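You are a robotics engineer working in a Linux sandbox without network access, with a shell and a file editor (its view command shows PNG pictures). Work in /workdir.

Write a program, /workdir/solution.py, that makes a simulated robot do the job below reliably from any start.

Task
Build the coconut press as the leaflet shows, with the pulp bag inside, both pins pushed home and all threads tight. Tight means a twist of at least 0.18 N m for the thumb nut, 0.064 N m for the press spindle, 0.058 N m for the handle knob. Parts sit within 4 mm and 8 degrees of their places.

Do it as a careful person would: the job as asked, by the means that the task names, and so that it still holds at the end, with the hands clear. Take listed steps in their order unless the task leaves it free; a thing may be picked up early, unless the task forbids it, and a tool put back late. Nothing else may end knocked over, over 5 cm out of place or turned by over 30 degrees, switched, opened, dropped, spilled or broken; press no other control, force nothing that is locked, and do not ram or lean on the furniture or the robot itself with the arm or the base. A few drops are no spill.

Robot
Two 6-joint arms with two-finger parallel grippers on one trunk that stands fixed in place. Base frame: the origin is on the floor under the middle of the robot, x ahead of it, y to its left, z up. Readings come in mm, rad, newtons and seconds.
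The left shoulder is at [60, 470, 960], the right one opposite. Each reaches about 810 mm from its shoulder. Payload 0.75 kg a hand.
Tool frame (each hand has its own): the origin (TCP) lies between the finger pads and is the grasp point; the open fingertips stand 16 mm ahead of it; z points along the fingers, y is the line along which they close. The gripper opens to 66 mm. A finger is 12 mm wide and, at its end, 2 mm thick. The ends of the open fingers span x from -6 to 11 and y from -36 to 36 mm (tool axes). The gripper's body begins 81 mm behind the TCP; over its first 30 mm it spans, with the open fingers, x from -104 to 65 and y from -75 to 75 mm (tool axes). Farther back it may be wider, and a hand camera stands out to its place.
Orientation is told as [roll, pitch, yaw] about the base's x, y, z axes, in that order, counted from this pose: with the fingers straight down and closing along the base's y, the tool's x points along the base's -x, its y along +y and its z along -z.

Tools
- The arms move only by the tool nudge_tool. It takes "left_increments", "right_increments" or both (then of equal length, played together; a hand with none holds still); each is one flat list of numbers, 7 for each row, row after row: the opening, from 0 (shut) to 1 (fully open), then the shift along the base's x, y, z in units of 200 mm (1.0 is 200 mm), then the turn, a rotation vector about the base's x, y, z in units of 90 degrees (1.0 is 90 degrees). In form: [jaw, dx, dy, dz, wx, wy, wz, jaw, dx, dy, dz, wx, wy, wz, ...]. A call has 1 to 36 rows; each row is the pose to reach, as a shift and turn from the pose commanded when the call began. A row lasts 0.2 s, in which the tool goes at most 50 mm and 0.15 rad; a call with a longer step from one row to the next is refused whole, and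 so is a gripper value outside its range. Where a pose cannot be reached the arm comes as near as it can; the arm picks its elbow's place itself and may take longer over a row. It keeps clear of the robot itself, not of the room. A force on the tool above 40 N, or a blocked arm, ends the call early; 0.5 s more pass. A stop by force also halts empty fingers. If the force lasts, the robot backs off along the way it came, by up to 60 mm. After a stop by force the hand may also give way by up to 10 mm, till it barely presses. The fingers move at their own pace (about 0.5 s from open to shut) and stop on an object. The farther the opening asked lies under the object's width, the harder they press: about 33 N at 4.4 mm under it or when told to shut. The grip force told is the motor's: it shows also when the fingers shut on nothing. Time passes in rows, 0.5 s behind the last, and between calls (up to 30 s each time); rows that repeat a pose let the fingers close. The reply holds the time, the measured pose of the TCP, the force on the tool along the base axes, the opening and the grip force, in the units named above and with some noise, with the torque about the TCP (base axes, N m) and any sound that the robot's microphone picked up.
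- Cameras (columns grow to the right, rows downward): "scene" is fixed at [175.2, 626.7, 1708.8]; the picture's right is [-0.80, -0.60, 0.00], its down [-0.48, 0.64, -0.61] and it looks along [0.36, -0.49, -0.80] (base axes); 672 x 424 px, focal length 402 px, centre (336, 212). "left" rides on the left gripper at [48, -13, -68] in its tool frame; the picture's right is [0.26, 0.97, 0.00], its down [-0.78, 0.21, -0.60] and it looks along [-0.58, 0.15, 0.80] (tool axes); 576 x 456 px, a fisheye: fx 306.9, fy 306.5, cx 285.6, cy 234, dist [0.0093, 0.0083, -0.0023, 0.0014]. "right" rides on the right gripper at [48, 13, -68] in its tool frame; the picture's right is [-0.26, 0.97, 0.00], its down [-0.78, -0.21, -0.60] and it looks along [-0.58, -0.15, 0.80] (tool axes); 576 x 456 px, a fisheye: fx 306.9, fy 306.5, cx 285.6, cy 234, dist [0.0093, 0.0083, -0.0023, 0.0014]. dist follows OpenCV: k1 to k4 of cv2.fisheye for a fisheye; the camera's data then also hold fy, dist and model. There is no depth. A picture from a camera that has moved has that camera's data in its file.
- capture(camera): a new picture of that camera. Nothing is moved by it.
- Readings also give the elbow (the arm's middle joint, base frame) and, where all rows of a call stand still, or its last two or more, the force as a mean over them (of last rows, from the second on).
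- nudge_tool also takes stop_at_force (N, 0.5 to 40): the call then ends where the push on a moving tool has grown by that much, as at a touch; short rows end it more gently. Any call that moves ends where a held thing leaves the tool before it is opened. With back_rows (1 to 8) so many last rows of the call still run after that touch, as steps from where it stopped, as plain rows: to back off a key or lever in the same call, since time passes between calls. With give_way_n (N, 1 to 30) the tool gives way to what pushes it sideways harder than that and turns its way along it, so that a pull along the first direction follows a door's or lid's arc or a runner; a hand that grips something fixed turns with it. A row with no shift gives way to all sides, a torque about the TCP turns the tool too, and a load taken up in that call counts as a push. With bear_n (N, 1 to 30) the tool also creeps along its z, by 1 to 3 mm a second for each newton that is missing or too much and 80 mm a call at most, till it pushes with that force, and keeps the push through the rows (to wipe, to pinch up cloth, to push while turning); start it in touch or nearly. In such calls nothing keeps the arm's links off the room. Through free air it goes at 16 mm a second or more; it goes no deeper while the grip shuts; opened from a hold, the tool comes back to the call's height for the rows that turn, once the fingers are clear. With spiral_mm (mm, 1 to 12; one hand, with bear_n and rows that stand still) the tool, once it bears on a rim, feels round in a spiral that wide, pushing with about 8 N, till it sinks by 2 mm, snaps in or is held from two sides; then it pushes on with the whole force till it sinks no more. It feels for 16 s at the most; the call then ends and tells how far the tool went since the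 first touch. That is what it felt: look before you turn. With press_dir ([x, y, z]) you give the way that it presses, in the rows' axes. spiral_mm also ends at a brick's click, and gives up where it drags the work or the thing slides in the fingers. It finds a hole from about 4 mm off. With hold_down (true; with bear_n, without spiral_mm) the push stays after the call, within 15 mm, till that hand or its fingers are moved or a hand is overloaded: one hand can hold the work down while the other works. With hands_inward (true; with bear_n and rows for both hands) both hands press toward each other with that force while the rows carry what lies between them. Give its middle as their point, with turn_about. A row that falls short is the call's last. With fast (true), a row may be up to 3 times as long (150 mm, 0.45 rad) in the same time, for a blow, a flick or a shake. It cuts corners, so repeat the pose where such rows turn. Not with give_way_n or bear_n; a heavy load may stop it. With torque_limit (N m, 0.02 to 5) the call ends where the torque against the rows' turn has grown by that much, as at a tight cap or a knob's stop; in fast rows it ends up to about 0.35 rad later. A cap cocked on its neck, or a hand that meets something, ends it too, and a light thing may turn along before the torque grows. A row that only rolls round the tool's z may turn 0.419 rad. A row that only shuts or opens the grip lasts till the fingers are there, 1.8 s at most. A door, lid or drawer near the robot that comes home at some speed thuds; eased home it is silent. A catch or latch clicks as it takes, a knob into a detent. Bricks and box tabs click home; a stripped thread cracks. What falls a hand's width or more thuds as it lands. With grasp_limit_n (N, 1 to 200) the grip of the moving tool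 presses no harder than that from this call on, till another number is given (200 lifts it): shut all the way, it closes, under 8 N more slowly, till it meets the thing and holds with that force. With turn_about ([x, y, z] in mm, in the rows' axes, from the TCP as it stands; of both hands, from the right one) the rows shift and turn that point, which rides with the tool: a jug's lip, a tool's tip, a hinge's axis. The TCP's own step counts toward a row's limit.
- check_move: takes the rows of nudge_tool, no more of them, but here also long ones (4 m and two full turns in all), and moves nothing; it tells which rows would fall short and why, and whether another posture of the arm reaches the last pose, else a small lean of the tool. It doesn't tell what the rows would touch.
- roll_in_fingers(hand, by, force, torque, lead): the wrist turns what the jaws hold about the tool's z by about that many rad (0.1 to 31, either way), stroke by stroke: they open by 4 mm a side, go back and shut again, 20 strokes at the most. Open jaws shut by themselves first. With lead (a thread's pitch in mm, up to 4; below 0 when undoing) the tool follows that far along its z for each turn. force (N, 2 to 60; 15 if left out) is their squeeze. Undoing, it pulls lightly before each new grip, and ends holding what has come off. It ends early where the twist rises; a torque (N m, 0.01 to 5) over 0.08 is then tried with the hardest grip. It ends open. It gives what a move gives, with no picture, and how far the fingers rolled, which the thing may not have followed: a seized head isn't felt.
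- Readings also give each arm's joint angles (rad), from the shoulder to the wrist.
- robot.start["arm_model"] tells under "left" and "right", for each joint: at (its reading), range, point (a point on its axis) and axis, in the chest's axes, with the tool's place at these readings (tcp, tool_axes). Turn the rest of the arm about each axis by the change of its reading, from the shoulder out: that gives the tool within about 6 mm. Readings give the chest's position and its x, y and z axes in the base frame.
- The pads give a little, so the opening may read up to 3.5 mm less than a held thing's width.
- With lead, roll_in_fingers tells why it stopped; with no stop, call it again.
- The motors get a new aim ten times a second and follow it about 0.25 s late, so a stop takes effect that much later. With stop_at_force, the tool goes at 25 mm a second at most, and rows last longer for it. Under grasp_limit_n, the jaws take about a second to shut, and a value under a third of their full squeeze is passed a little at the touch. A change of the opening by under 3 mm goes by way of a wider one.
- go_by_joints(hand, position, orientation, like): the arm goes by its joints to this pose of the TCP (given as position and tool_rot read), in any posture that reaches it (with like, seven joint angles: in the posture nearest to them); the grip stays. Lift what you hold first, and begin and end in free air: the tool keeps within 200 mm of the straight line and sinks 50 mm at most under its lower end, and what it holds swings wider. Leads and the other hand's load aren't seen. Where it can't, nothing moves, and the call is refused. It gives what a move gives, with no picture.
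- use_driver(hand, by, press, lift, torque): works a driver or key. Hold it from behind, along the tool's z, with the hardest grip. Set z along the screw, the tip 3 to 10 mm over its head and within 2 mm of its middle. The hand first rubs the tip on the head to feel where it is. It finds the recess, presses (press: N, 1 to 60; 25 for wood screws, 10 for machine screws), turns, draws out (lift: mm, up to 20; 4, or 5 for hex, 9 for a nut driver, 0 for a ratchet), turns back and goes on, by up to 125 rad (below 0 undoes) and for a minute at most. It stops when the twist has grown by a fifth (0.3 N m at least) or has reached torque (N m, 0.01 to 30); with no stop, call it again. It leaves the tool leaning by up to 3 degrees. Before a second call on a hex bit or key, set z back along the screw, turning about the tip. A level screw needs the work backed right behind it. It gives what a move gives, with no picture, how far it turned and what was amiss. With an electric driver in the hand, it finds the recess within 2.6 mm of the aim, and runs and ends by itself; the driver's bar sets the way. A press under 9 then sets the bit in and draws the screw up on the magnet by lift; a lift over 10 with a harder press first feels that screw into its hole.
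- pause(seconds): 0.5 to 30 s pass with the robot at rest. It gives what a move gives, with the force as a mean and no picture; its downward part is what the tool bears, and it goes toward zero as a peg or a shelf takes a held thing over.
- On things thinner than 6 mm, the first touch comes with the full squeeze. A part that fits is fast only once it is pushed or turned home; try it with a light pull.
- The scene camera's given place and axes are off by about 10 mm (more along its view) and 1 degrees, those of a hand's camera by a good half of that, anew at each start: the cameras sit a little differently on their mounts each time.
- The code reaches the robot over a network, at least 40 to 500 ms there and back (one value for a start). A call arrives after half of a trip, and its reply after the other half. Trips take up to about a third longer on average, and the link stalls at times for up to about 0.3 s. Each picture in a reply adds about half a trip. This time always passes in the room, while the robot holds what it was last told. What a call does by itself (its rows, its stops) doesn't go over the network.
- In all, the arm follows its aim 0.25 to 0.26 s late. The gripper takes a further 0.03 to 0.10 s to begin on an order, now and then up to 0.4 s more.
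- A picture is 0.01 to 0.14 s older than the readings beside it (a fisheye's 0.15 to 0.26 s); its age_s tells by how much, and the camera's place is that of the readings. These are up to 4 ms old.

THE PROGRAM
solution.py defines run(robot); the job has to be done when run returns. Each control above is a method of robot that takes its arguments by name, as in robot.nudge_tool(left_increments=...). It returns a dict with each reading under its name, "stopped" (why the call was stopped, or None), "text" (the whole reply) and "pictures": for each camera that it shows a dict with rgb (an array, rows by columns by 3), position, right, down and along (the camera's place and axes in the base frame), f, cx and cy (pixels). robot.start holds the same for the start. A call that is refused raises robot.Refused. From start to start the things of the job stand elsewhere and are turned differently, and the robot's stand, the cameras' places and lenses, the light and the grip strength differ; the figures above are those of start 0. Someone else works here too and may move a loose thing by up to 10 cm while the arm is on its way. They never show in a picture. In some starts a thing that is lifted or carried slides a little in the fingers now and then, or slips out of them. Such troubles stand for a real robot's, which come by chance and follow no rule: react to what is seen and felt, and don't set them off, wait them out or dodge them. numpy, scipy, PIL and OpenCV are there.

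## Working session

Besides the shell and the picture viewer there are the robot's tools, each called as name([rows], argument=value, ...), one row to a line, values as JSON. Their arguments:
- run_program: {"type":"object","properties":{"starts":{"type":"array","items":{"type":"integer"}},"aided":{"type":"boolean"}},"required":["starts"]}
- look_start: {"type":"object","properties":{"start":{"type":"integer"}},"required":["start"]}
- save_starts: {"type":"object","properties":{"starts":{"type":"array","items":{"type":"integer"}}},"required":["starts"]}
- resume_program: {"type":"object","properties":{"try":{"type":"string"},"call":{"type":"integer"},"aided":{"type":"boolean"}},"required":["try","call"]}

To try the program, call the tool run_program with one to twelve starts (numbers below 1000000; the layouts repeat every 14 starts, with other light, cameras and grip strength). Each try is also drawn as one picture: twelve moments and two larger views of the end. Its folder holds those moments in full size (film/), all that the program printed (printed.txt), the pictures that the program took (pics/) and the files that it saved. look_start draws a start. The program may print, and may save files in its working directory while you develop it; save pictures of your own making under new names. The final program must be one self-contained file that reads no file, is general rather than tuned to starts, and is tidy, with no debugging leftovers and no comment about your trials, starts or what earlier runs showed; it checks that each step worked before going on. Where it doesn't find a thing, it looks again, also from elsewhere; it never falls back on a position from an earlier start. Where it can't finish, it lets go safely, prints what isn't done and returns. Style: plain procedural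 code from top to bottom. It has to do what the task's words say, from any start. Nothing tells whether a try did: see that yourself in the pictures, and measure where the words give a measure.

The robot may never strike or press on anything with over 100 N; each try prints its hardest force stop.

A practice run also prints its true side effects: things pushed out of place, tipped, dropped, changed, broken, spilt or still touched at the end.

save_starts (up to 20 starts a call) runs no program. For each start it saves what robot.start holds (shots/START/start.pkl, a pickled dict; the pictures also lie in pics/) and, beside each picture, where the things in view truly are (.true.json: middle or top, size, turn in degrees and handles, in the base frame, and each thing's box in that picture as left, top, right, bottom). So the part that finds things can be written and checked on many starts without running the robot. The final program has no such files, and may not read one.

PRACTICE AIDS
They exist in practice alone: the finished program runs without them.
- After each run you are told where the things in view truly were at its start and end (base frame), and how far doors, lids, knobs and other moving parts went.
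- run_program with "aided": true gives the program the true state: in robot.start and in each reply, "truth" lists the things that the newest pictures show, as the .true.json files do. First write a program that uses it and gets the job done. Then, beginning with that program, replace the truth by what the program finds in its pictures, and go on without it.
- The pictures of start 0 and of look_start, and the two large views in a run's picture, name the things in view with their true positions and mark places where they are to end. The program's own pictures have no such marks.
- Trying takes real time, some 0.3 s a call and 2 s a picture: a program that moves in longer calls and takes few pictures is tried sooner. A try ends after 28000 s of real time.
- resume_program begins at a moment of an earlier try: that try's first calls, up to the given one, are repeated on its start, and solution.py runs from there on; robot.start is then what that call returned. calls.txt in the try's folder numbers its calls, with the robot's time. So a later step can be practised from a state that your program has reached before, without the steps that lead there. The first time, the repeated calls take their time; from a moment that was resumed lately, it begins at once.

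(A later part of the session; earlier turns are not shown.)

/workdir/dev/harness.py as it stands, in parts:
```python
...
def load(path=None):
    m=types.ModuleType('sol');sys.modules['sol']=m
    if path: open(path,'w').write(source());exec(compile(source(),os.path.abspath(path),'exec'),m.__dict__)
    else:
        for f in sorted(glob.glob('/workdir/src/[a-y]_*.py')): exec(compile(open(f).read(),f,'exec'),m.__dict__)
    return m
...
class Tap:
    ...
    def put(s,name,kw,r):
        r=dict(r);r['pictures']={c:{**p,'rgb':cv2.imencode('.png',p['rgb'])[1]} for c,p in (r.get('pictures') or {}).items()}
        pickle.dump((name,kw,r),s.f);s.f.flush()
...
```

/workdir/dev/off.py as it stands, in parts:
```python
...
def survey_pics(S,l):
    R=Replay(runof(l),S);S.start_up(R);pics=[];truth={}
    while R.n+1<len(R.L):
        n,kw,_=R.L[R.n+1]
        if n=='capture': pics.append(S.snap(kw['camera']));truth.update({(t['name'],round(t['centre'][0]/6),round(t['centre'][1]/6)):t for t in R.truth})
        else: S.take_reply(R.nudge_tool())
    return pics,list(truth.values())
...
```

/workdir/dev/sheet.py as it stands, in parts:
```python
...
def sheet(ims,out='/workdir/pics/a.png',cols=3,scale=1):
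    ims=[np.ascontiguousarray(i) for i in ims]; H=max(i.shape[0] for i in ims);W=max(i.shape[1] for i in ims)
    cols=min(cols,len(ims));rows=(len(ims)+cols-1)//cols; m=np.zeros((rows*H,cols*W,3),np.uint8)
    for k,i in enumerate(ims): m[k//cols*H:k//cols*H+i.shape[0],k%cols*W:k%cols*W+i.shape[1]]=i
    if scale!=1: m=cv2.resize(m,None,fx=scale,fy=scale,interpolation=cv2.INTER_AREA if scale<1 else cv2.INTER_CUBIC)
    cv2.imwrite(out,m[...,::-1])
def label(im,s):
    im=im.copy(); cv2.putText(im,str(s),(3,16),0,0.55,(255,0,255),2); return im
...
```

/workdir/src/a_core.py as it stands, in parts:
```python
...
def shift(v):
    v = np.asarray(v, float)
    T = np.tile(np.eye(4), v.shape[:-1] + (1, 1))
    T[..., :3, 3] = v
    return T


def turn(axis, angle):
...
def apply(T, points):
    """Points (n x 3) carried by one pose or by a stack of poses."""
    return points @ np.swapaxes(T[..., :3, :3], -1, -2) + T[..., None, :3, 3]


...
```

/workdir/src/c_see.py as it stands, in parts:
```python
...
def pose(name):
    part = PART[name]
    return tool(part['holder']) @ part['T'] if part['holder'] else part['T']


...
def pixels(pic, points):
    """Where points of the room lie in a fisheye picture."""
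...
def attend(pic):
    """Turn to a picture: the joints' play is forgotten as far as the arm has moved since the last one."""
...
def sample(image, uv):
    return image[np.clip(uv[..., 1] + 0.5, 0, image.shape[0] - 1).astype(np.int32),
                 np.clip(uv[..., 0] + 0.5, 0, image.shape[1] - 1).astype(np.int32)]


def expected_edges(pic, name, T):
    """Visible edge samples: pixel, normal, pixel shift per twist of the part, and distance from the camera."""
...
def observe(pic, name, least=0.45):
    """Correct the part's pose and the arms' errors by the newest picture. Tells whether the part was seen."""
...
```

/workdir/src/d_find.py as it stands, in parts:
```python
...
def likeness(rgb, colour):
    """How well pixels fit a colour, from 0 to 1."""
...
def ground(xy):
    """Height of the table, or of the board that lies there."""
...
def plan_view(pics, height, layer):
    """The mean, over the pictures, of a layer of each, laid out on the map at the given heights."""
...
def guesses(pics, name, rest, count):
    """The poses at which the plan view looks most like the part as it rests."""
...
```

```bash
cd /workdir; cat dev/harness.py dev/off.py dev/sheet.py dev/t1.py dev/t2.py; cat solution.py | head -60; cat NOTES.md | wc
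```

```text
"""dev wrapper: logs calls, streams replies to calls.pkl, saves checkpoints"""
import os,sys
os.environ['OMP_NUM_THREADS']=os.environ['OPENBLAS_NUM_THREADS']='1'
import glob,types,pickle,time,numpy as np,cv2,traceback
np.set_printoptions(precision=1,suppress=True,linewidth=220)
def source(): return ''.join(open(f).read() for f in sorted(glob.glob('/workdir/src/[a-y]_*.py')))
def load(path=None):
    m=types.ModuleType('sol');sys.modules['sol']=m
    if path: open(path,'w').write(source());exec(compile(source(),os.path.abspath(path),'exec'),m.__dict__)
    else:
        for f in sorted(glob.glob('/workdir/src/[a-y]_*.py')): exec(compile(open(f).read(),f,'exec'),m.__dict__)
    return m
def fmt(a): return ' '.join('%.2f'%x if isinstance(x,(float,np.floating)) else str(x) for x in a)
class Tap:
    def __init__(s,robot,S):
        s.robot=robot;s.start=robot.start;s.Refused=robot.Refused;s.f=open('calls.pkl','wb');s.n=0;s.log=open('log.txt','w');s.t=robot.start.get('t',0);s.S=S;s.truth=robot.start.get('truth')
        s.put('start',{},robot.start);S.note=s.note
    def note(s,*a): print('%d %.0f'%(s.n,s.t),fmt(a),file=s.log,flush=True)
    def put(s,name,kw,r):
        r=dict(r);r['pictures']={c:{**p,'rgb':cv2.imencode('.png',p['rgb'])[1]} for c,p in (r.get('pictures') or {}).items()}
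        pickle.dump((name,kw,r),s.f);s.f.flush()
    def __getattr__(s,name):
        def call(**kw):
            r=getattr(s.robot,name)(**kw);s.n+=1;s.t=r.get('t',s.t);s.truth=r.get('truth',s.truth);s.put(name,kw,r);return r
        return call
    def checkpoint(s,tag):
        S=s.S;os.makedirs('ck',exist_ok=True);s.note('CHECKPOINT',tag,'cpu',time.process_time())
        pickle.dump(({k:v for k,v in S.RIG.items() if k!='robot'},S.ARM,S.PART,S.FILTER),open(f'ck/{s.n}.pkl','wb'))
def restore(S,path,robot):
    for d,v in zip((S.RIG,S.ARM,S.PART,S.FILTER),pickle.load(open(path,'rb'))): d.clear();d.update(v)
    S.RIG['robot']=robot
def rundir(run): return glob.glob(f'/workdir/runs/{run}')[0]
def calls(run,decode=True):
    with open(rundir(run)+'/calls.pkl','rb') as f:
        while True:
            try: name,kw,r=pickle.load(f)
            except Exception: return
            if decode:
                for p in r['pictures'].values(): p['rgb']=cv2.imdecode(p['rgb'],1)
            yield name,kw,r
class Replay:
    """feeds recorded replies back; moves are matched loosely, captures in order"""
    class Refused(Exception): pass
    class End(BaseException): pass
    def __init__(s,run,S,n=0):
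        s.L=list(calls(run,False));s.n=n;s.start=s.get(n);S.note=lambda *a:print(s.n,fmt(a))
    def get(s,n):
        r=dict(s.L[n][2]);r['pictures']={c:{**p,'rgb':cv2.imdecode(p['rgb'],1)} for c,p in r['pictures'].items()};s.truth=r.get('truth');return r
    def __getattr__(s,name):
        def call(**kw):
            s.n+=1
            if s.n>=len(s.L) or s.L[s.n][0]!=name: raise s.End(f'diverged at {s.n}: {name}')
            return s.get(s.n)
        return call
from harness import *
from sheet import sheet,label
def runof(l): return f'0{"09" if l<12 else "10"}_start{l+14}'
def survey_pics(S,l):
    R=Replay(runof(l),S);S.start_up(R);pics=[];truth={}
    while R.n+1<len(R.L):
        n,kw,_=R.L[R.n+1]
        if n=='capture': pics.append(S.snap(kw['camera']));truth.update({(t['name'],round(t['centre'][0]/6),round(t['centre'][1]/6)):t for t in R.truth})
        else: S.take_reply(R.nudge_tool())
    return pics,list(truth.values())
def overlay(S,pic,items,scale=2,crop=None):
    im=cv2.resize(pic['rgb'],None,fx=scale,fy=scale,interpolation=cv2.INTER_CUBIC)
    for k,(name,T) in enumerate(items):
        for u in S.expected_edges(pic,name,T)[0]: cv2.circle(im,(int(((u[0]+.5)*scale-.5)*8),int(((u[1]+.5)*scale-.5)*8)),7,[(255,0,255),(0,60,255),(255,255,0)][k%3],-1,cv2.LINE_AA,3)
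    if crop is not None: im=im[max(0,int(crop[1]*scale)):int(crop[3]*scale),max(0,int(crop[0]*scale)):int(crop[2]*scale)]
    return im
import pickle,sys,numpy as np,cv2,glob
def sheet(ims,out='/workdir/pics/a.png',cols=3,scale=1):
    ims=[np.ascontiguousarray(i) for i in ims]; H=max(i.shape[0] for i in ims);W=max(i.shape[1] for i in ims)
    cols=min(cols,len(ims));rows=(len(ims)+cols-1)//cols; m=np.zeros((rows*H,cols*W,3),np.uint8)
    for k,i in enumerate(ims): m[k//cols*H:k//cols*H+i.shape[0],k%cols*W:k%cols*W+i.shape[1]]=i
    if scale!=1: m=cv2.resize(m,None,fx=scale,fy=scale,interpolation=cv2.INTER_AREA if scale<1 else cv2.INTER_CUBIC)
    cv2.imwrite(out,m[...,::-1])
def label(im,s):
    im=im.copy(); cv2.putText(im,str(s),(3,16),0,0.55,(255,0,255),2); return im
if __name__=='__main__':
    R=pickle.load(open(glob.glob(f'/workdir/runs/{sys.argv[1]}*/recs.pkl')[0],'rb'))
    idx=eval(sys.argv[2]); crop=eval(sys.argv[3]) if len(sys.argv)>3 else (0,0,700,500)
    sheet([label(R[i]['rgb'][crop[1]:crop[3],crop[0]:crop[2]],i) for i in idx],cols=int(sys.argv[4]) if len(sys.argv)>4 else 3,scale=float(sys.argv[5]) if len(sys.argv)>5 else 1)
from off import *
S=load();ims=[]
for l in eval(sys.argv[1]):
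    pics,truth=survey_pics(S,l);t0=time.time()
    if len(sys.argv)<3: S.note=lambda *a:0
    for h,nm in(('right','rack'),('left','board')):
        own=[p for p in pics if p['hand']==h]
        for p in own[::-3]: S.attend(p);S.observe(p,'fingers')
        own=own[:12]
        for p in own: S.attend(p)
        v=S.plan_view(own,750.,lambda rgb:S.likeness(rgb,'wood')[...,None])[...,0]*(S.SIDE[h]*(S.MAP[...,1])<0)
        b=cv2.blur(v,(140,160),borderType=0);i=np.unravel_index(b.argmax(),b.shape);g=S.MAP[i]
        S.put(nm,S.shift((*g,740)),[10,10,.3,1e-4,1e-4,.02]);ok=[]
        for p in own: S.attend(p);ok.append(int(S.observe(p,nm)))
        print(l,h,g,S.pose(nm)[:3,3],ok,end=' ')
    pics=[p for p in pics if p['width']>60]
    for p in pics: S.attend(p)
    g=S.guesses(pics,'base',np.eye(4),1)[0];near=sorted(pics,key=lambda p:-len(S.expected_edges(p,'base',g)[0]))[:4]
    f=[S.fit(near,'base',g@S.turn(2,a),np.diag([3,3,.3,1e-3,1e-3,.03])**2) for a in(0,np.pi)];T=max(f,key=lambda x:x[2])[0]
    S.put('base',T,[3,3,.1,1e-4,1e-4,.02]);S.FILTER['cov']*=2
    for p in pics:
        S.attend(p)
        for nm in('base','rack','board'): S.observe(p,nm)
    T=S.pose('base');tb=[t for t in truth if t['name']=='press base'][0]
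    print('\n   ',[round(x[2],2) for x in f],T[:3,3]-tb['centre']+[0,0,35],round(np.arctan2(T[1,0],T[0,0])/S.DEG-tb['yaw'],1),S.pose('rack')[:3,3],S.pose('board')[:3,3],S.FILTER['x'][6:12]/S.DEG,S.FILTER['x'][24:30]/S.DEG,round(time.time()-t0,1))
    for p in pics: p.pop('grain',0)
    pickle.dump((pics,truth,S.ARM,S.PART,S.FILTER),open(f'/workdir/dev/sv{l}.pkl','wb'))
from off import *
S=load();S.note=lambda *a:0;out=[]
for l in range(14):
    pics,truth,A,P,F=pickle.load(open(f'sv{l}.pkl','rb'));S.ARM.update(A);S.PART.clear();S.PART.update(P);S.FILTER.update(F)
    c=np.max([t['centre'] for t in truth if t['name']=='square column'],0);true={'rack':S.shift((c[0]-70,c[1]+30,740)),'board':S.shift((c[0]-70,c[1]+610,740))}
    for h,nm in(('right','rack'),('left','board')):
        M=[]
        for p in pics:
            if p['hand']!=h: continue
            T,H,m=S.fit([p],nm,S.pose(nm),np.diag([3,3,3,.01,.01,.01])**2)
            if H is not None and m>.55: M.append((p['read'],S.inv(p['camera'])@T,H,m))
            p.pop('grain',0)
        p=[p for p in pics if p['hand']==h][0];T,H,m=S.fit([p],'fingers',p['tool'],np.diag([2,2,3,.01,.01,.01])**2)
        out.append((l,h,true[nm],M,F['x'][A[h]['slot']]));print(l,h[0],len(M),np.mean([x[3] for x in M]).round(2),round(m,2),end=' | ')
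pickle.dump(out,open('meas.pkl','wb'))
pics,truth,A,P,F=pickle.load(open(f'sv12.pkl','rb'));S.ARM.update(A);S.PART.update(P);S.FILTER.update(F)
sheet([overlay(S,pics[i],[(n,S.pose(n)) for n in P],1.6,(0,0,576,300)) for i in(0,2,10,14)],cols=2)
import sys; sys.path.insert(0,'/workdir/dev')
from harness import *
def run(robot):
    S=load('sol.py');tap=Tap(robot,S);S.start_up(tap)
    def go(h,x,y,z,a,t,r):
        s=S.SIDE[h];q=S.inverse(h,S.tool_pose((x,s*y,z),s*a*S.DEG,t*S.DEG,s*r*S.DEG))[0]
        S.send(h,S.joint_line(h,S.ARM[h]['aim'],q),still=2,free=True);tap.note(h,(S.ARM[h]['read']-q)*1e3,S.ARM[h]['learnt'].ravel()*1e3)
    go('left',260,-430,1030,0,0,0)
    for h in('right','left'):
        for v in S.SURVEY: go(h,*v);tap.capture(camera=h)
        go(h,260,-430,1030,0,0,0)
        for w in(45,25): S.set_jaw(h,w);tap.capture(camera=h)
     19     644    4023
```

```bash
cd /workdir/dev; cat > t1.py <<'EOF'
from off import *
S=load();ims=[]
for l in eval(sys.argv[1]):
    pics,truth=survey_pics(S,l);t0=time.time();log=[]
    S.note=lambda *a:log.append(a)
    for p in pics[::-3]: S.attend(p);S.observe(p,'fingers')
    pics=[p for p in pics if p['width']>60]
    for p in pics: S.attend(p)
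    g=S.guesses(pics,'base',np.eye(4),1)[0];near=sorted(pics,key=lambda p:-len(S.expected_edges(p,'base',g)[0]))
    f=[S.fit(near[:1],'base',g@S.turn(2,a),np.diag([8,8,6,.03,.03,.05])**2) for a in(0,np.pi)];g=g@S.turn(2,np.pi*(f[1][2]>f[0][2]))
    S.put('base',g,[15,15,.1,1e-4,1e-4,.05]);cov=S.FILTER['cov'].copy()
    near=[p for p in near if len(S.expected_edges(p,'base',g)[0])>200]
    for p in near: S.attend(p);S.observe(p,'base')
    for p in pics: S.attend(p)
    v=S.plan_view(pics,750.,lambda rgb:S.likeness(rgb,'wood')[...,None])[...,0]
    for h,nm in(('right','rack'),('left','board')):
        k=np.pad(np.pad(np.zeros((152,132)),4,constant_values=1),4,constant_values=-1)
        b=cv2.filter2D(v*(S.SIDE[h]*(S.MAP[...,1])<0),-1,k,borderType=0);i=np.unravel_index(b.argmax(),b.shape)
        S.put(nm,S.shift((*(S.MAP[i]-1),740)),[3,3,.1,1e-4,1e-4,.01])
    near=sorted(pics,key=lambda p:S.norm(p['camera'][:2,3]-g[:2,3]))
    for p in near:
        S.attend(p)
        for nm in('rack','board'): S.observe(p,nm)
    for rep in range(2):
        S.FILTER['cov']*=4;log.clear()
        for p in near:
            S.attend(p)
            for nm in('fingers','base','rack','board'): S.observe(p,nm)
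    T=S.pose('base');tb=[t for t in truth if t['name']=='press base'][0]
    c=np.max([t['centre'] for t in truth if t['name']=='square column'],0)
    print(l,[round(x[2],2) for x in f],(T[:3,3]-tb['centre'])[:2],round(np.arctan2(T[1,0],T[0,0])/S.DEG-tb['yaw'],1),S.pose('rack')[:2,3]-c[:2]-(-70,30),S.pose('board')[:2,3]-c[:2]-(-70,610),S.FILTER['x'][6:9]/S.DEG,S.FILTER['x'][24:27]/S.DEG,
      [(nm,np.round(np.median([a[2] for a in log if a[1]==nm and a[2]]),2),np.percentile([float(a[3][4:]) for a in log if a[1]==nm and a[2]],(50,90))) for nm in('base','rack','board')],round(time.time()-t0))
    for p in pics: p.pop('grain',0)
    pickle.dump((pics,truth,S.ARM,S.PART,S.FILTER),open(f'/workdir/dev/sv{l}.pkl','wb'))
EOF
(python t1.py "range(7)" > /tmp/o1 2>&1 & python t1.py "range(7,14)" > /tmp/o2 2>&1; wait; cat /tmp/o1 /tmp/o2 | sed 's/np.float64//g')
```

```text
0 [(0.7), (0.28)] [4.2 3.1] -0.0 [6.5 2.1] [2.7 3.3] [-0.5  0.2 -0.6] [ 0.5  0.2 -0.6] [('base', (0.81), array([0., 0.])), ('rack', (0.89), array([0. , 1.1])), ('board', (0.78), array([0. , 0.2]))] 5
1 [(0.79), (0.33)] [ 5.3 -3.1] -0.7 [ 4.2 -3.1] [ 7.1 -2.2] [-0.6 -0.1 -0.4] [-0.9 -0.4  0.1] [('base', (0.8), array([0., 1.])), ('rack', (0.87), array([0. , 1.2])), ('board', (0.79), array([0. , 0.2]))] 5
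2 [(0.78), (0.26)] [-1.2  1. ] 0.4 [0. 1.] [ -3.5 -19.9] [-1.1 -0.3 -0.2] [ 0.4 -0.  -0.3] [('base', (0.78), array([0.5, 1. ])), ('rack', (0.95), array([0., 3.])), ('board', (0.6), array([1., 1.]))] 5
3 [(0.79), (0.43)] [5.1 5.9] 0.7 [8.6 5.2] [0.7 7.9] [-0.1  0.5 -1.1] [-0.3  0.1 -0.5] [('base', (0.81), array([0., 1.])), ('rack', (0.86), array([0., 1.])), ('board', (0.74), array([0., 0.]))] 5
4 [(0.81), (0.21)] [2.5 1.5] -0.1 [4.  1.2] [1.7 2.2] [-1.3 -0.3 -0.4] [-0.1 -0.1 -0.3] [('base', (0.78), array([0., 1.])), ('rack', (0.91), array([0., 1.])), ('board', (0.83), array([0. , 1.1]))] 4
5 [(0.77), (0.22)] [-4.6 -4.3] -0.6 [-7.  -5.2] [-3.4 -4.3] [-0.5 -0.1 -0.5] [-1.  -0.4  0.3] [('base', (0.77), array([0., 1.])), ('rack', (0.91), array([0., 1.])), ('board', (0.89), array([1., 1.]))] 4
6 [(0.69), (0.31)] [-1.6  1.5] -0.1 [-0.7  1. ] [-2.8  2.3] [-0.5 -0.4  0.1] [-1.   0.  -0.7] [('base', (0.79), array([0., 1.])), ('rack', (0.89), array([0., 2.])), ('board', (0.84), array([0., 1.]))] 4
7 [(0.71), (0.26)] [ 3.8 -1.4] -0.2 [ 2.9 -2.1] [9.7 5.8] [ 0.3  0.1 -0.6] [ 0.4 -0.1 -0.1] [('base', (0.73), array([0., 1.])), ('rack', (0.83), array([0. , 1.2])), ('board', (0.43), array([0., 1.]))] 5
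8 [(0.37), (0.47)] [  3.  -50.3] 180.1 [ 3.4 17.1] [  8.3 -28.5] [-0.1  0.7 -1. ] [ 0.  -0.2  1.1] [('base', (0.59), array([3. , 8.3])), ('rack', (0.53), array([1. , 8.2])), ('board', (0.41), array([0. , 3.1]))] 5
9 [(0.69), (0.39)] [-4.6  9. ] 0.8 [1.3 8. ] [-9.5  9.5] [ 0.1 -0.4  0.4] [ 1.4 -0.1 -0.2] [('base', (0.8), array([0., 0.])), ('rack', (0.88), array([0., 1.])), ('board', (0.76), array([0. , 0.3]))] 5
10 [(0.75), (0.25)] [2.  4.4] 0.8 [4.7 3.8] [-0.5  4.3] [-1.3 -0.2 -0.2] [-0.6 -0.3 -0.2] [('base', (0.77), array([0., 1.])), ('rack', (0.89), array([0. , 1.2])), ('board', (0.81), array([0. , 1.2]))] 5
11 [(0.76), (0.39)] [10.1 -0.1] -0.1 [ 8.4 -0.6] [11.4  0.3] [ 0.   0.1 -0.5] [-1.6 -0.  -0.5] [('base', (0.8), array([0., 1.])), ('rack', (0.75), array([0., 1.])), ('board', (0.75), array([0., 1.]))] 5
12 [(0.71), (0.27)] [0.7 0.1] 0.1 [ 1.4 -0.4] [0.3 0.8] [ 0.8  0.5 -1.1] [ 0.9  0.3 -0.8] [('base', (0.79), array([0., 0.])), ('rack', (0.82), array([0., 1.])), ('board', (0.8), array([0., 1.]))] 4
13 [(0.8), (0.31)] [2.4 0.5] 0.6 [ 4.1 -0.9] [0.1 0.3] [-1.6 -0.  -0.6] [ 1.   0.1 -0.4] [('base', (0.8), array([0., 1.])), ('rack', (0.94), array([0. , 1.1])), ('board', (0.82), array([0., 1.]))] 5
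```

```bash
cd /workdir/dev; cat >> off.py <<'EOF'
def sv(S,l):
    pics,truth,A,P,F=pickle.load(open(f'/workdir/dev/sv{l}.pkl','rb'));S.ARM.update(A);S.PART.clear();S.PART.update(P);S.FILTER.update(F);return pics,truth
def crops(S,pics,P,n=2,half=40,scale=3):
    """n best crops round a point"""
    P=np.array([P],float);ok=[p for p in pics if S.sample(p['clear'],S.pixels(p,P))[0]]
    ok.sort(key=lambda p:S.norm(p['camera'][:3,3]-P));out=[]
    for p in ok[:n]:
        u=S.pixels(p,P)[0];out.append(cv2.resize(cv2.getRectSubPix(p['rgb'],(2*half,2*half),tuple(map(float,u))),None,fx=scale,fy=scale,interpolation=cv2.INTER_CUBIC))
    return out
EOF
cat > t3.py <<'EOF'
from off import *
S=load();ims=[]
names=set()
for l in range(14):
    pics,truth=sv(S,l);names|={t['name'] for t in truth}
    for t in truth:
        if 'washer' in t['name']: ims+=[label(c,'%d %s'%(l,np.round(t['size'][2]))) for c in crops(S,pics,t['centre'],1,28,3)]
print(names,truth[3])
sheet(ims,cols=7)
EOF
python t3.py
```

```text
{'pulp bag', 'milk cup', 'spouted pan', 'pressure disc', 'perforated barrel', 'cross bar', 'locking pin', 'square column', 'press base', 'little sieve', 'thumb nut', 'turning handle', 'drain dish', 'thick washer'} {'name': 'square column', 'centre': [526.0, -412.0, 839.0], 'size': [14.0, 14.0, 179.0], 'yaw': -90.0, 'tilt': 0, 'foot_top_z': [750.0, 929.0]}
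```

View /workdir/pics/a.png

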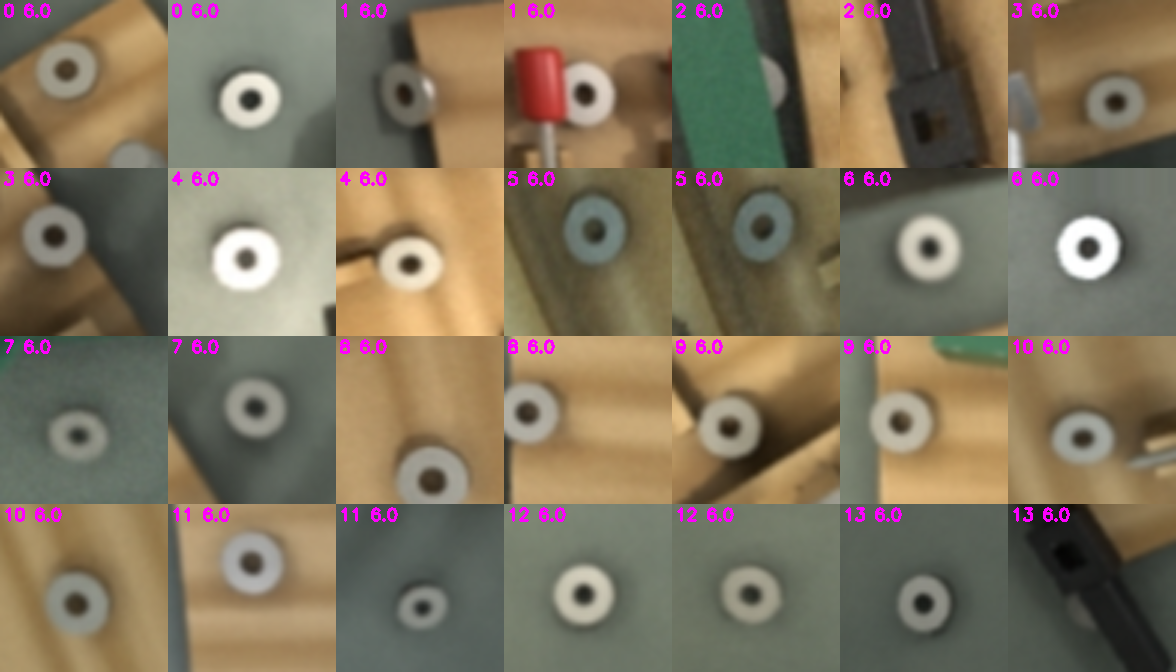

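```bash
cd /workdir/dev; cat > t3.py <<'EOF'
from off import *
S=load();ims=[]
np.set_printoptions(precision=2)
for l in (0,4,5,6,10,11):
    pics,truth=sv(S,l);G=S.ground(S.MAP)[::3,::3];P=np.dstack([S.MAP[::3,::3],G])
    for h in S.HANDS:
        R={740:[],750:[]}
        for p in pics:
            if p['hand']!=h: continue
            uv=S.pixels(p,P);ok=S.sample(p['clear'],uv)&(S.norm(P-p['camera'][:3,3],axis=-1)<450)&(P[...,0]>330)&(P[...,0]<700);c=np.log(S.sample(p['rgb'],uv)+8.)
            for z in R:
                m=ok&(G==z)
                if m.sum()>300: v=c[m];R[z].append(np.median(np.c_[v[:,0]-v[:,1],v[:,2]-v[:,1],v[:,1]],0))
        print(l,h[0],*[f'{np.median(R[z],0)} +-{np.std(R[z],0)}' for z in R])
for l in (5,2):
    pics,truth=sv(S,l)
    v=S.plan_view(pics,S.ground(S.MAP)+8,lambda rgb:rgb)
    ims.append(cv2.resize(np.uint8(np.clip(v*1.1,0,255))[::-1,::-1][30:],None,fx=1.7,fy=1.7,interpolation=cv2.INTER_CUBIC))
sheet(ims,cols=1)
EOF
python t3.py
```

```text
0 l [-0.07 -0.08  4.92] +-[0.13 0.04 0.13] [ 0.18 -0.32  5.16] +-[0.02 0.03 0.07]
0 r [-0.06 -0.11  4.8 ] +-[0.11 0.03 0.08] [ 0.21 -0.39  5.  ] +-[0.01 0.02 0.09]
4 l [-0.05 -0.14  5.03] +-[0.02 0.04 0.17] [ 0.19 -0.37  5.25] +-[0.01 0.02 0.08]
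4 r [-0.03 -0.17  4.84] +-[0.03 0.03 0.09] [ 0.24 -0.43  5.02] +-[0.01 0.02 0.07]
5 l [-0.09 -0.12  4.91] +-[0.14 0.05 0.17] [ 0.17 -0.35  5.15] +-[0.02 0.05 0.07]
5 r [-0.22 -0.04  4.66] +-[0.12 0.04 0.07] [ 0.04 -0.29  4.85] +-[0.02 0.02 0.11]
6 l [-0.07 -0.11  4.77] +-[0.03 0.04 0.14] [ 0.18 -0.36  4.94] +-[0.05 0.08 0.08]
6 r [-0.06 -0.14  4.65] +-[0.13 0.04 0.07] [ 0.21 -0.4   4.87] +-[0.01 0.01 0.04]
10 l [-0.08 -0.07  4.73] +-[0.1  0.03 0.13] [ 0.17 -0.3   4.99] +-[0.   0.01 0.05]
10 r [-0.11 -0.09  4.67] +-[0.11 0.04 0.07] [ 0.16 -0.36  4.89] +-[0.   0.01 0.05]
11 l [-0.06 -0.04  4.79] +-[0.13 0.04 0.12] [ 0.19 -0.28  5.01] +-[0.01 0.02 0.06]
11 r [-0.09 -0.04  4.74] +-[0.11 0.03 0.09] [ 0.18 -0.31  4.93] +-[0.02 0.04 0.07]
```

View /workdir/pics/a.png

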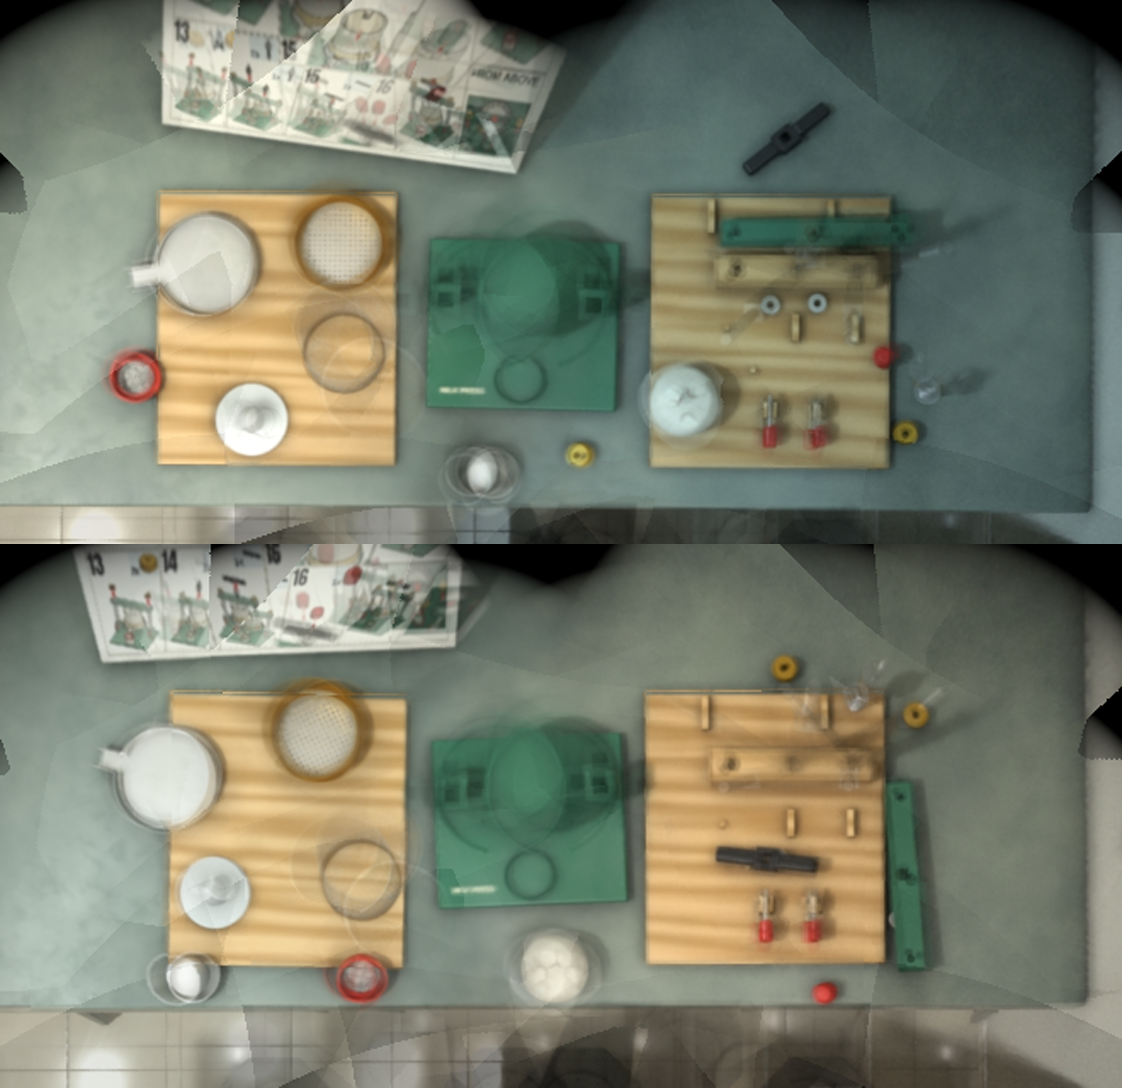

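```bash
cd /workdir/dev; cat > t3.py <<'EOF'
from off import *
from scipy.optimize import minimize
S=load();ims=[]
# photo-consistency: leaflet plane and heights of the rests
def tex(pics,P):
    V=[];W=[]
    for p in pics:
        uv=np.float32(S.pixels(p,P));W.append(S.sample(p['clear'],uv));V.append(cv2.remap(p['rgb'],uv,None,cv2.INTER_LINEAR).astype(float))
    return np.array(V),np.array(W)
def var(pics,P):
    V,W=tex(pics,P);V=np.log(V.mean(-1)+20);V=np.array([v-cv2.GaussianBlur(v,(0,0),4) for v in V]);n=W.sum(0)
    return (((V*W).sum(0)**2-(V*V*W).sum(0))/np.maximum(n-1,1)).sum()/((V*V*W).sum(0)*(n>1)).sum()
for l in (5,2,7):
    pics,truth=sv(S,l);L=[p for p in pics if p['hand']=='left'];bx=S.pose('board')[0,3]+160
    def plane(x,yaw,lean,u,v): return S.apply(S.shift((x,200,740))@S.turn(2,yaw*S.DEG)@S.turn(1,lean*S.DEG),np.stack(np.broadcast_arrays(0,u[None],v[:,None]),-1))
    u,v=np.arange(120,-120,-4.),np.arange(140,10,-4.)
    best=max((var(L,plane(x,y,a,u,v)),x,y,a) for x in bx+np.arange(10,90,10) for y in(-8,-4,0,4,8) for a in range(5,60,8))
    r=minimize(lambda z:-var(L,plane(*z,u,v)),best[1:],method='Nelder-Mead');print(l,r.x-[bx,0,0],r.fun)
    V,W=tex(L,plane(*r.x,np.arange(300,-300,-1.5),np.arange(420,-30,-1.5)));ims.append(np.uint8((V*W[...,None]).sum(0)/(W.sum(0)[...,None]+.01)))
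pics,truth=sv(S,12);R=[p for p in pics if p['hand']=='right'];B=S.pose('rack')
for c in((135,70),(135,-70),(5,-30),(5,-100),(5,50),(-105,0),(-90,0)):
    g=np.arange(-22,22,1.);s=[var(R,S.apply(B,np.stack(np.broadcast_arrays(c[0]+g[:,None],c[1]+g[None]/2,z),-1))) for z in range(10,44,2)];print(c,np.int32(np.array(s)*100))
for z in(16,22,28):
    V,W=tex(R,S.apply(B,np.stack(np.broadcast_arrays(np.arange(160,-140,-1.)[:,None],np.arange(100,-140,-1.)[None],z),-1)));ims.append(np.uint8((V*W[...,None]).sum(0)/(W.sum(0)[...,None]+.01)))
sheet(ims,cols=3)
EOF
python t3.py
```

```text
5 [41.1 -8.2 30.2] -0.8243149475438646
2 [46.4  2.7 30.4] -0.8095200950693348
7 [41.6  2.9 29.7] -0.8028550197802932
(135, 70) [11 13 19 29 37 35 28 23 21 19 23 29 29 24 20 18 16]
(135, -70) [-2  0  7 14 19 19 14  9  5  2  2  3  2  0 -1 -1 -3]
(5, -30) [23 34 44 56 62 55 37 16  1 -6 -7 -6 -3 -1  0  0 -2]
(5, -100) [20 32 47 61 65 50 27 13  8  5  2  1  0  0  0 -1 -2]
(5, 50) [42 46 49 41 29 22 18 17 16 14 12 11 10 11 11 11 11]
(-105, 0) [ 5  7  6  1 -1 -1  1  7 26 52 49 22  0 -8 -8 -8 -7]
(-90, 0) [ 9 10 10  6  3  3  4 11 30 53 46 22  3 -5 -8 -8 -6]
```

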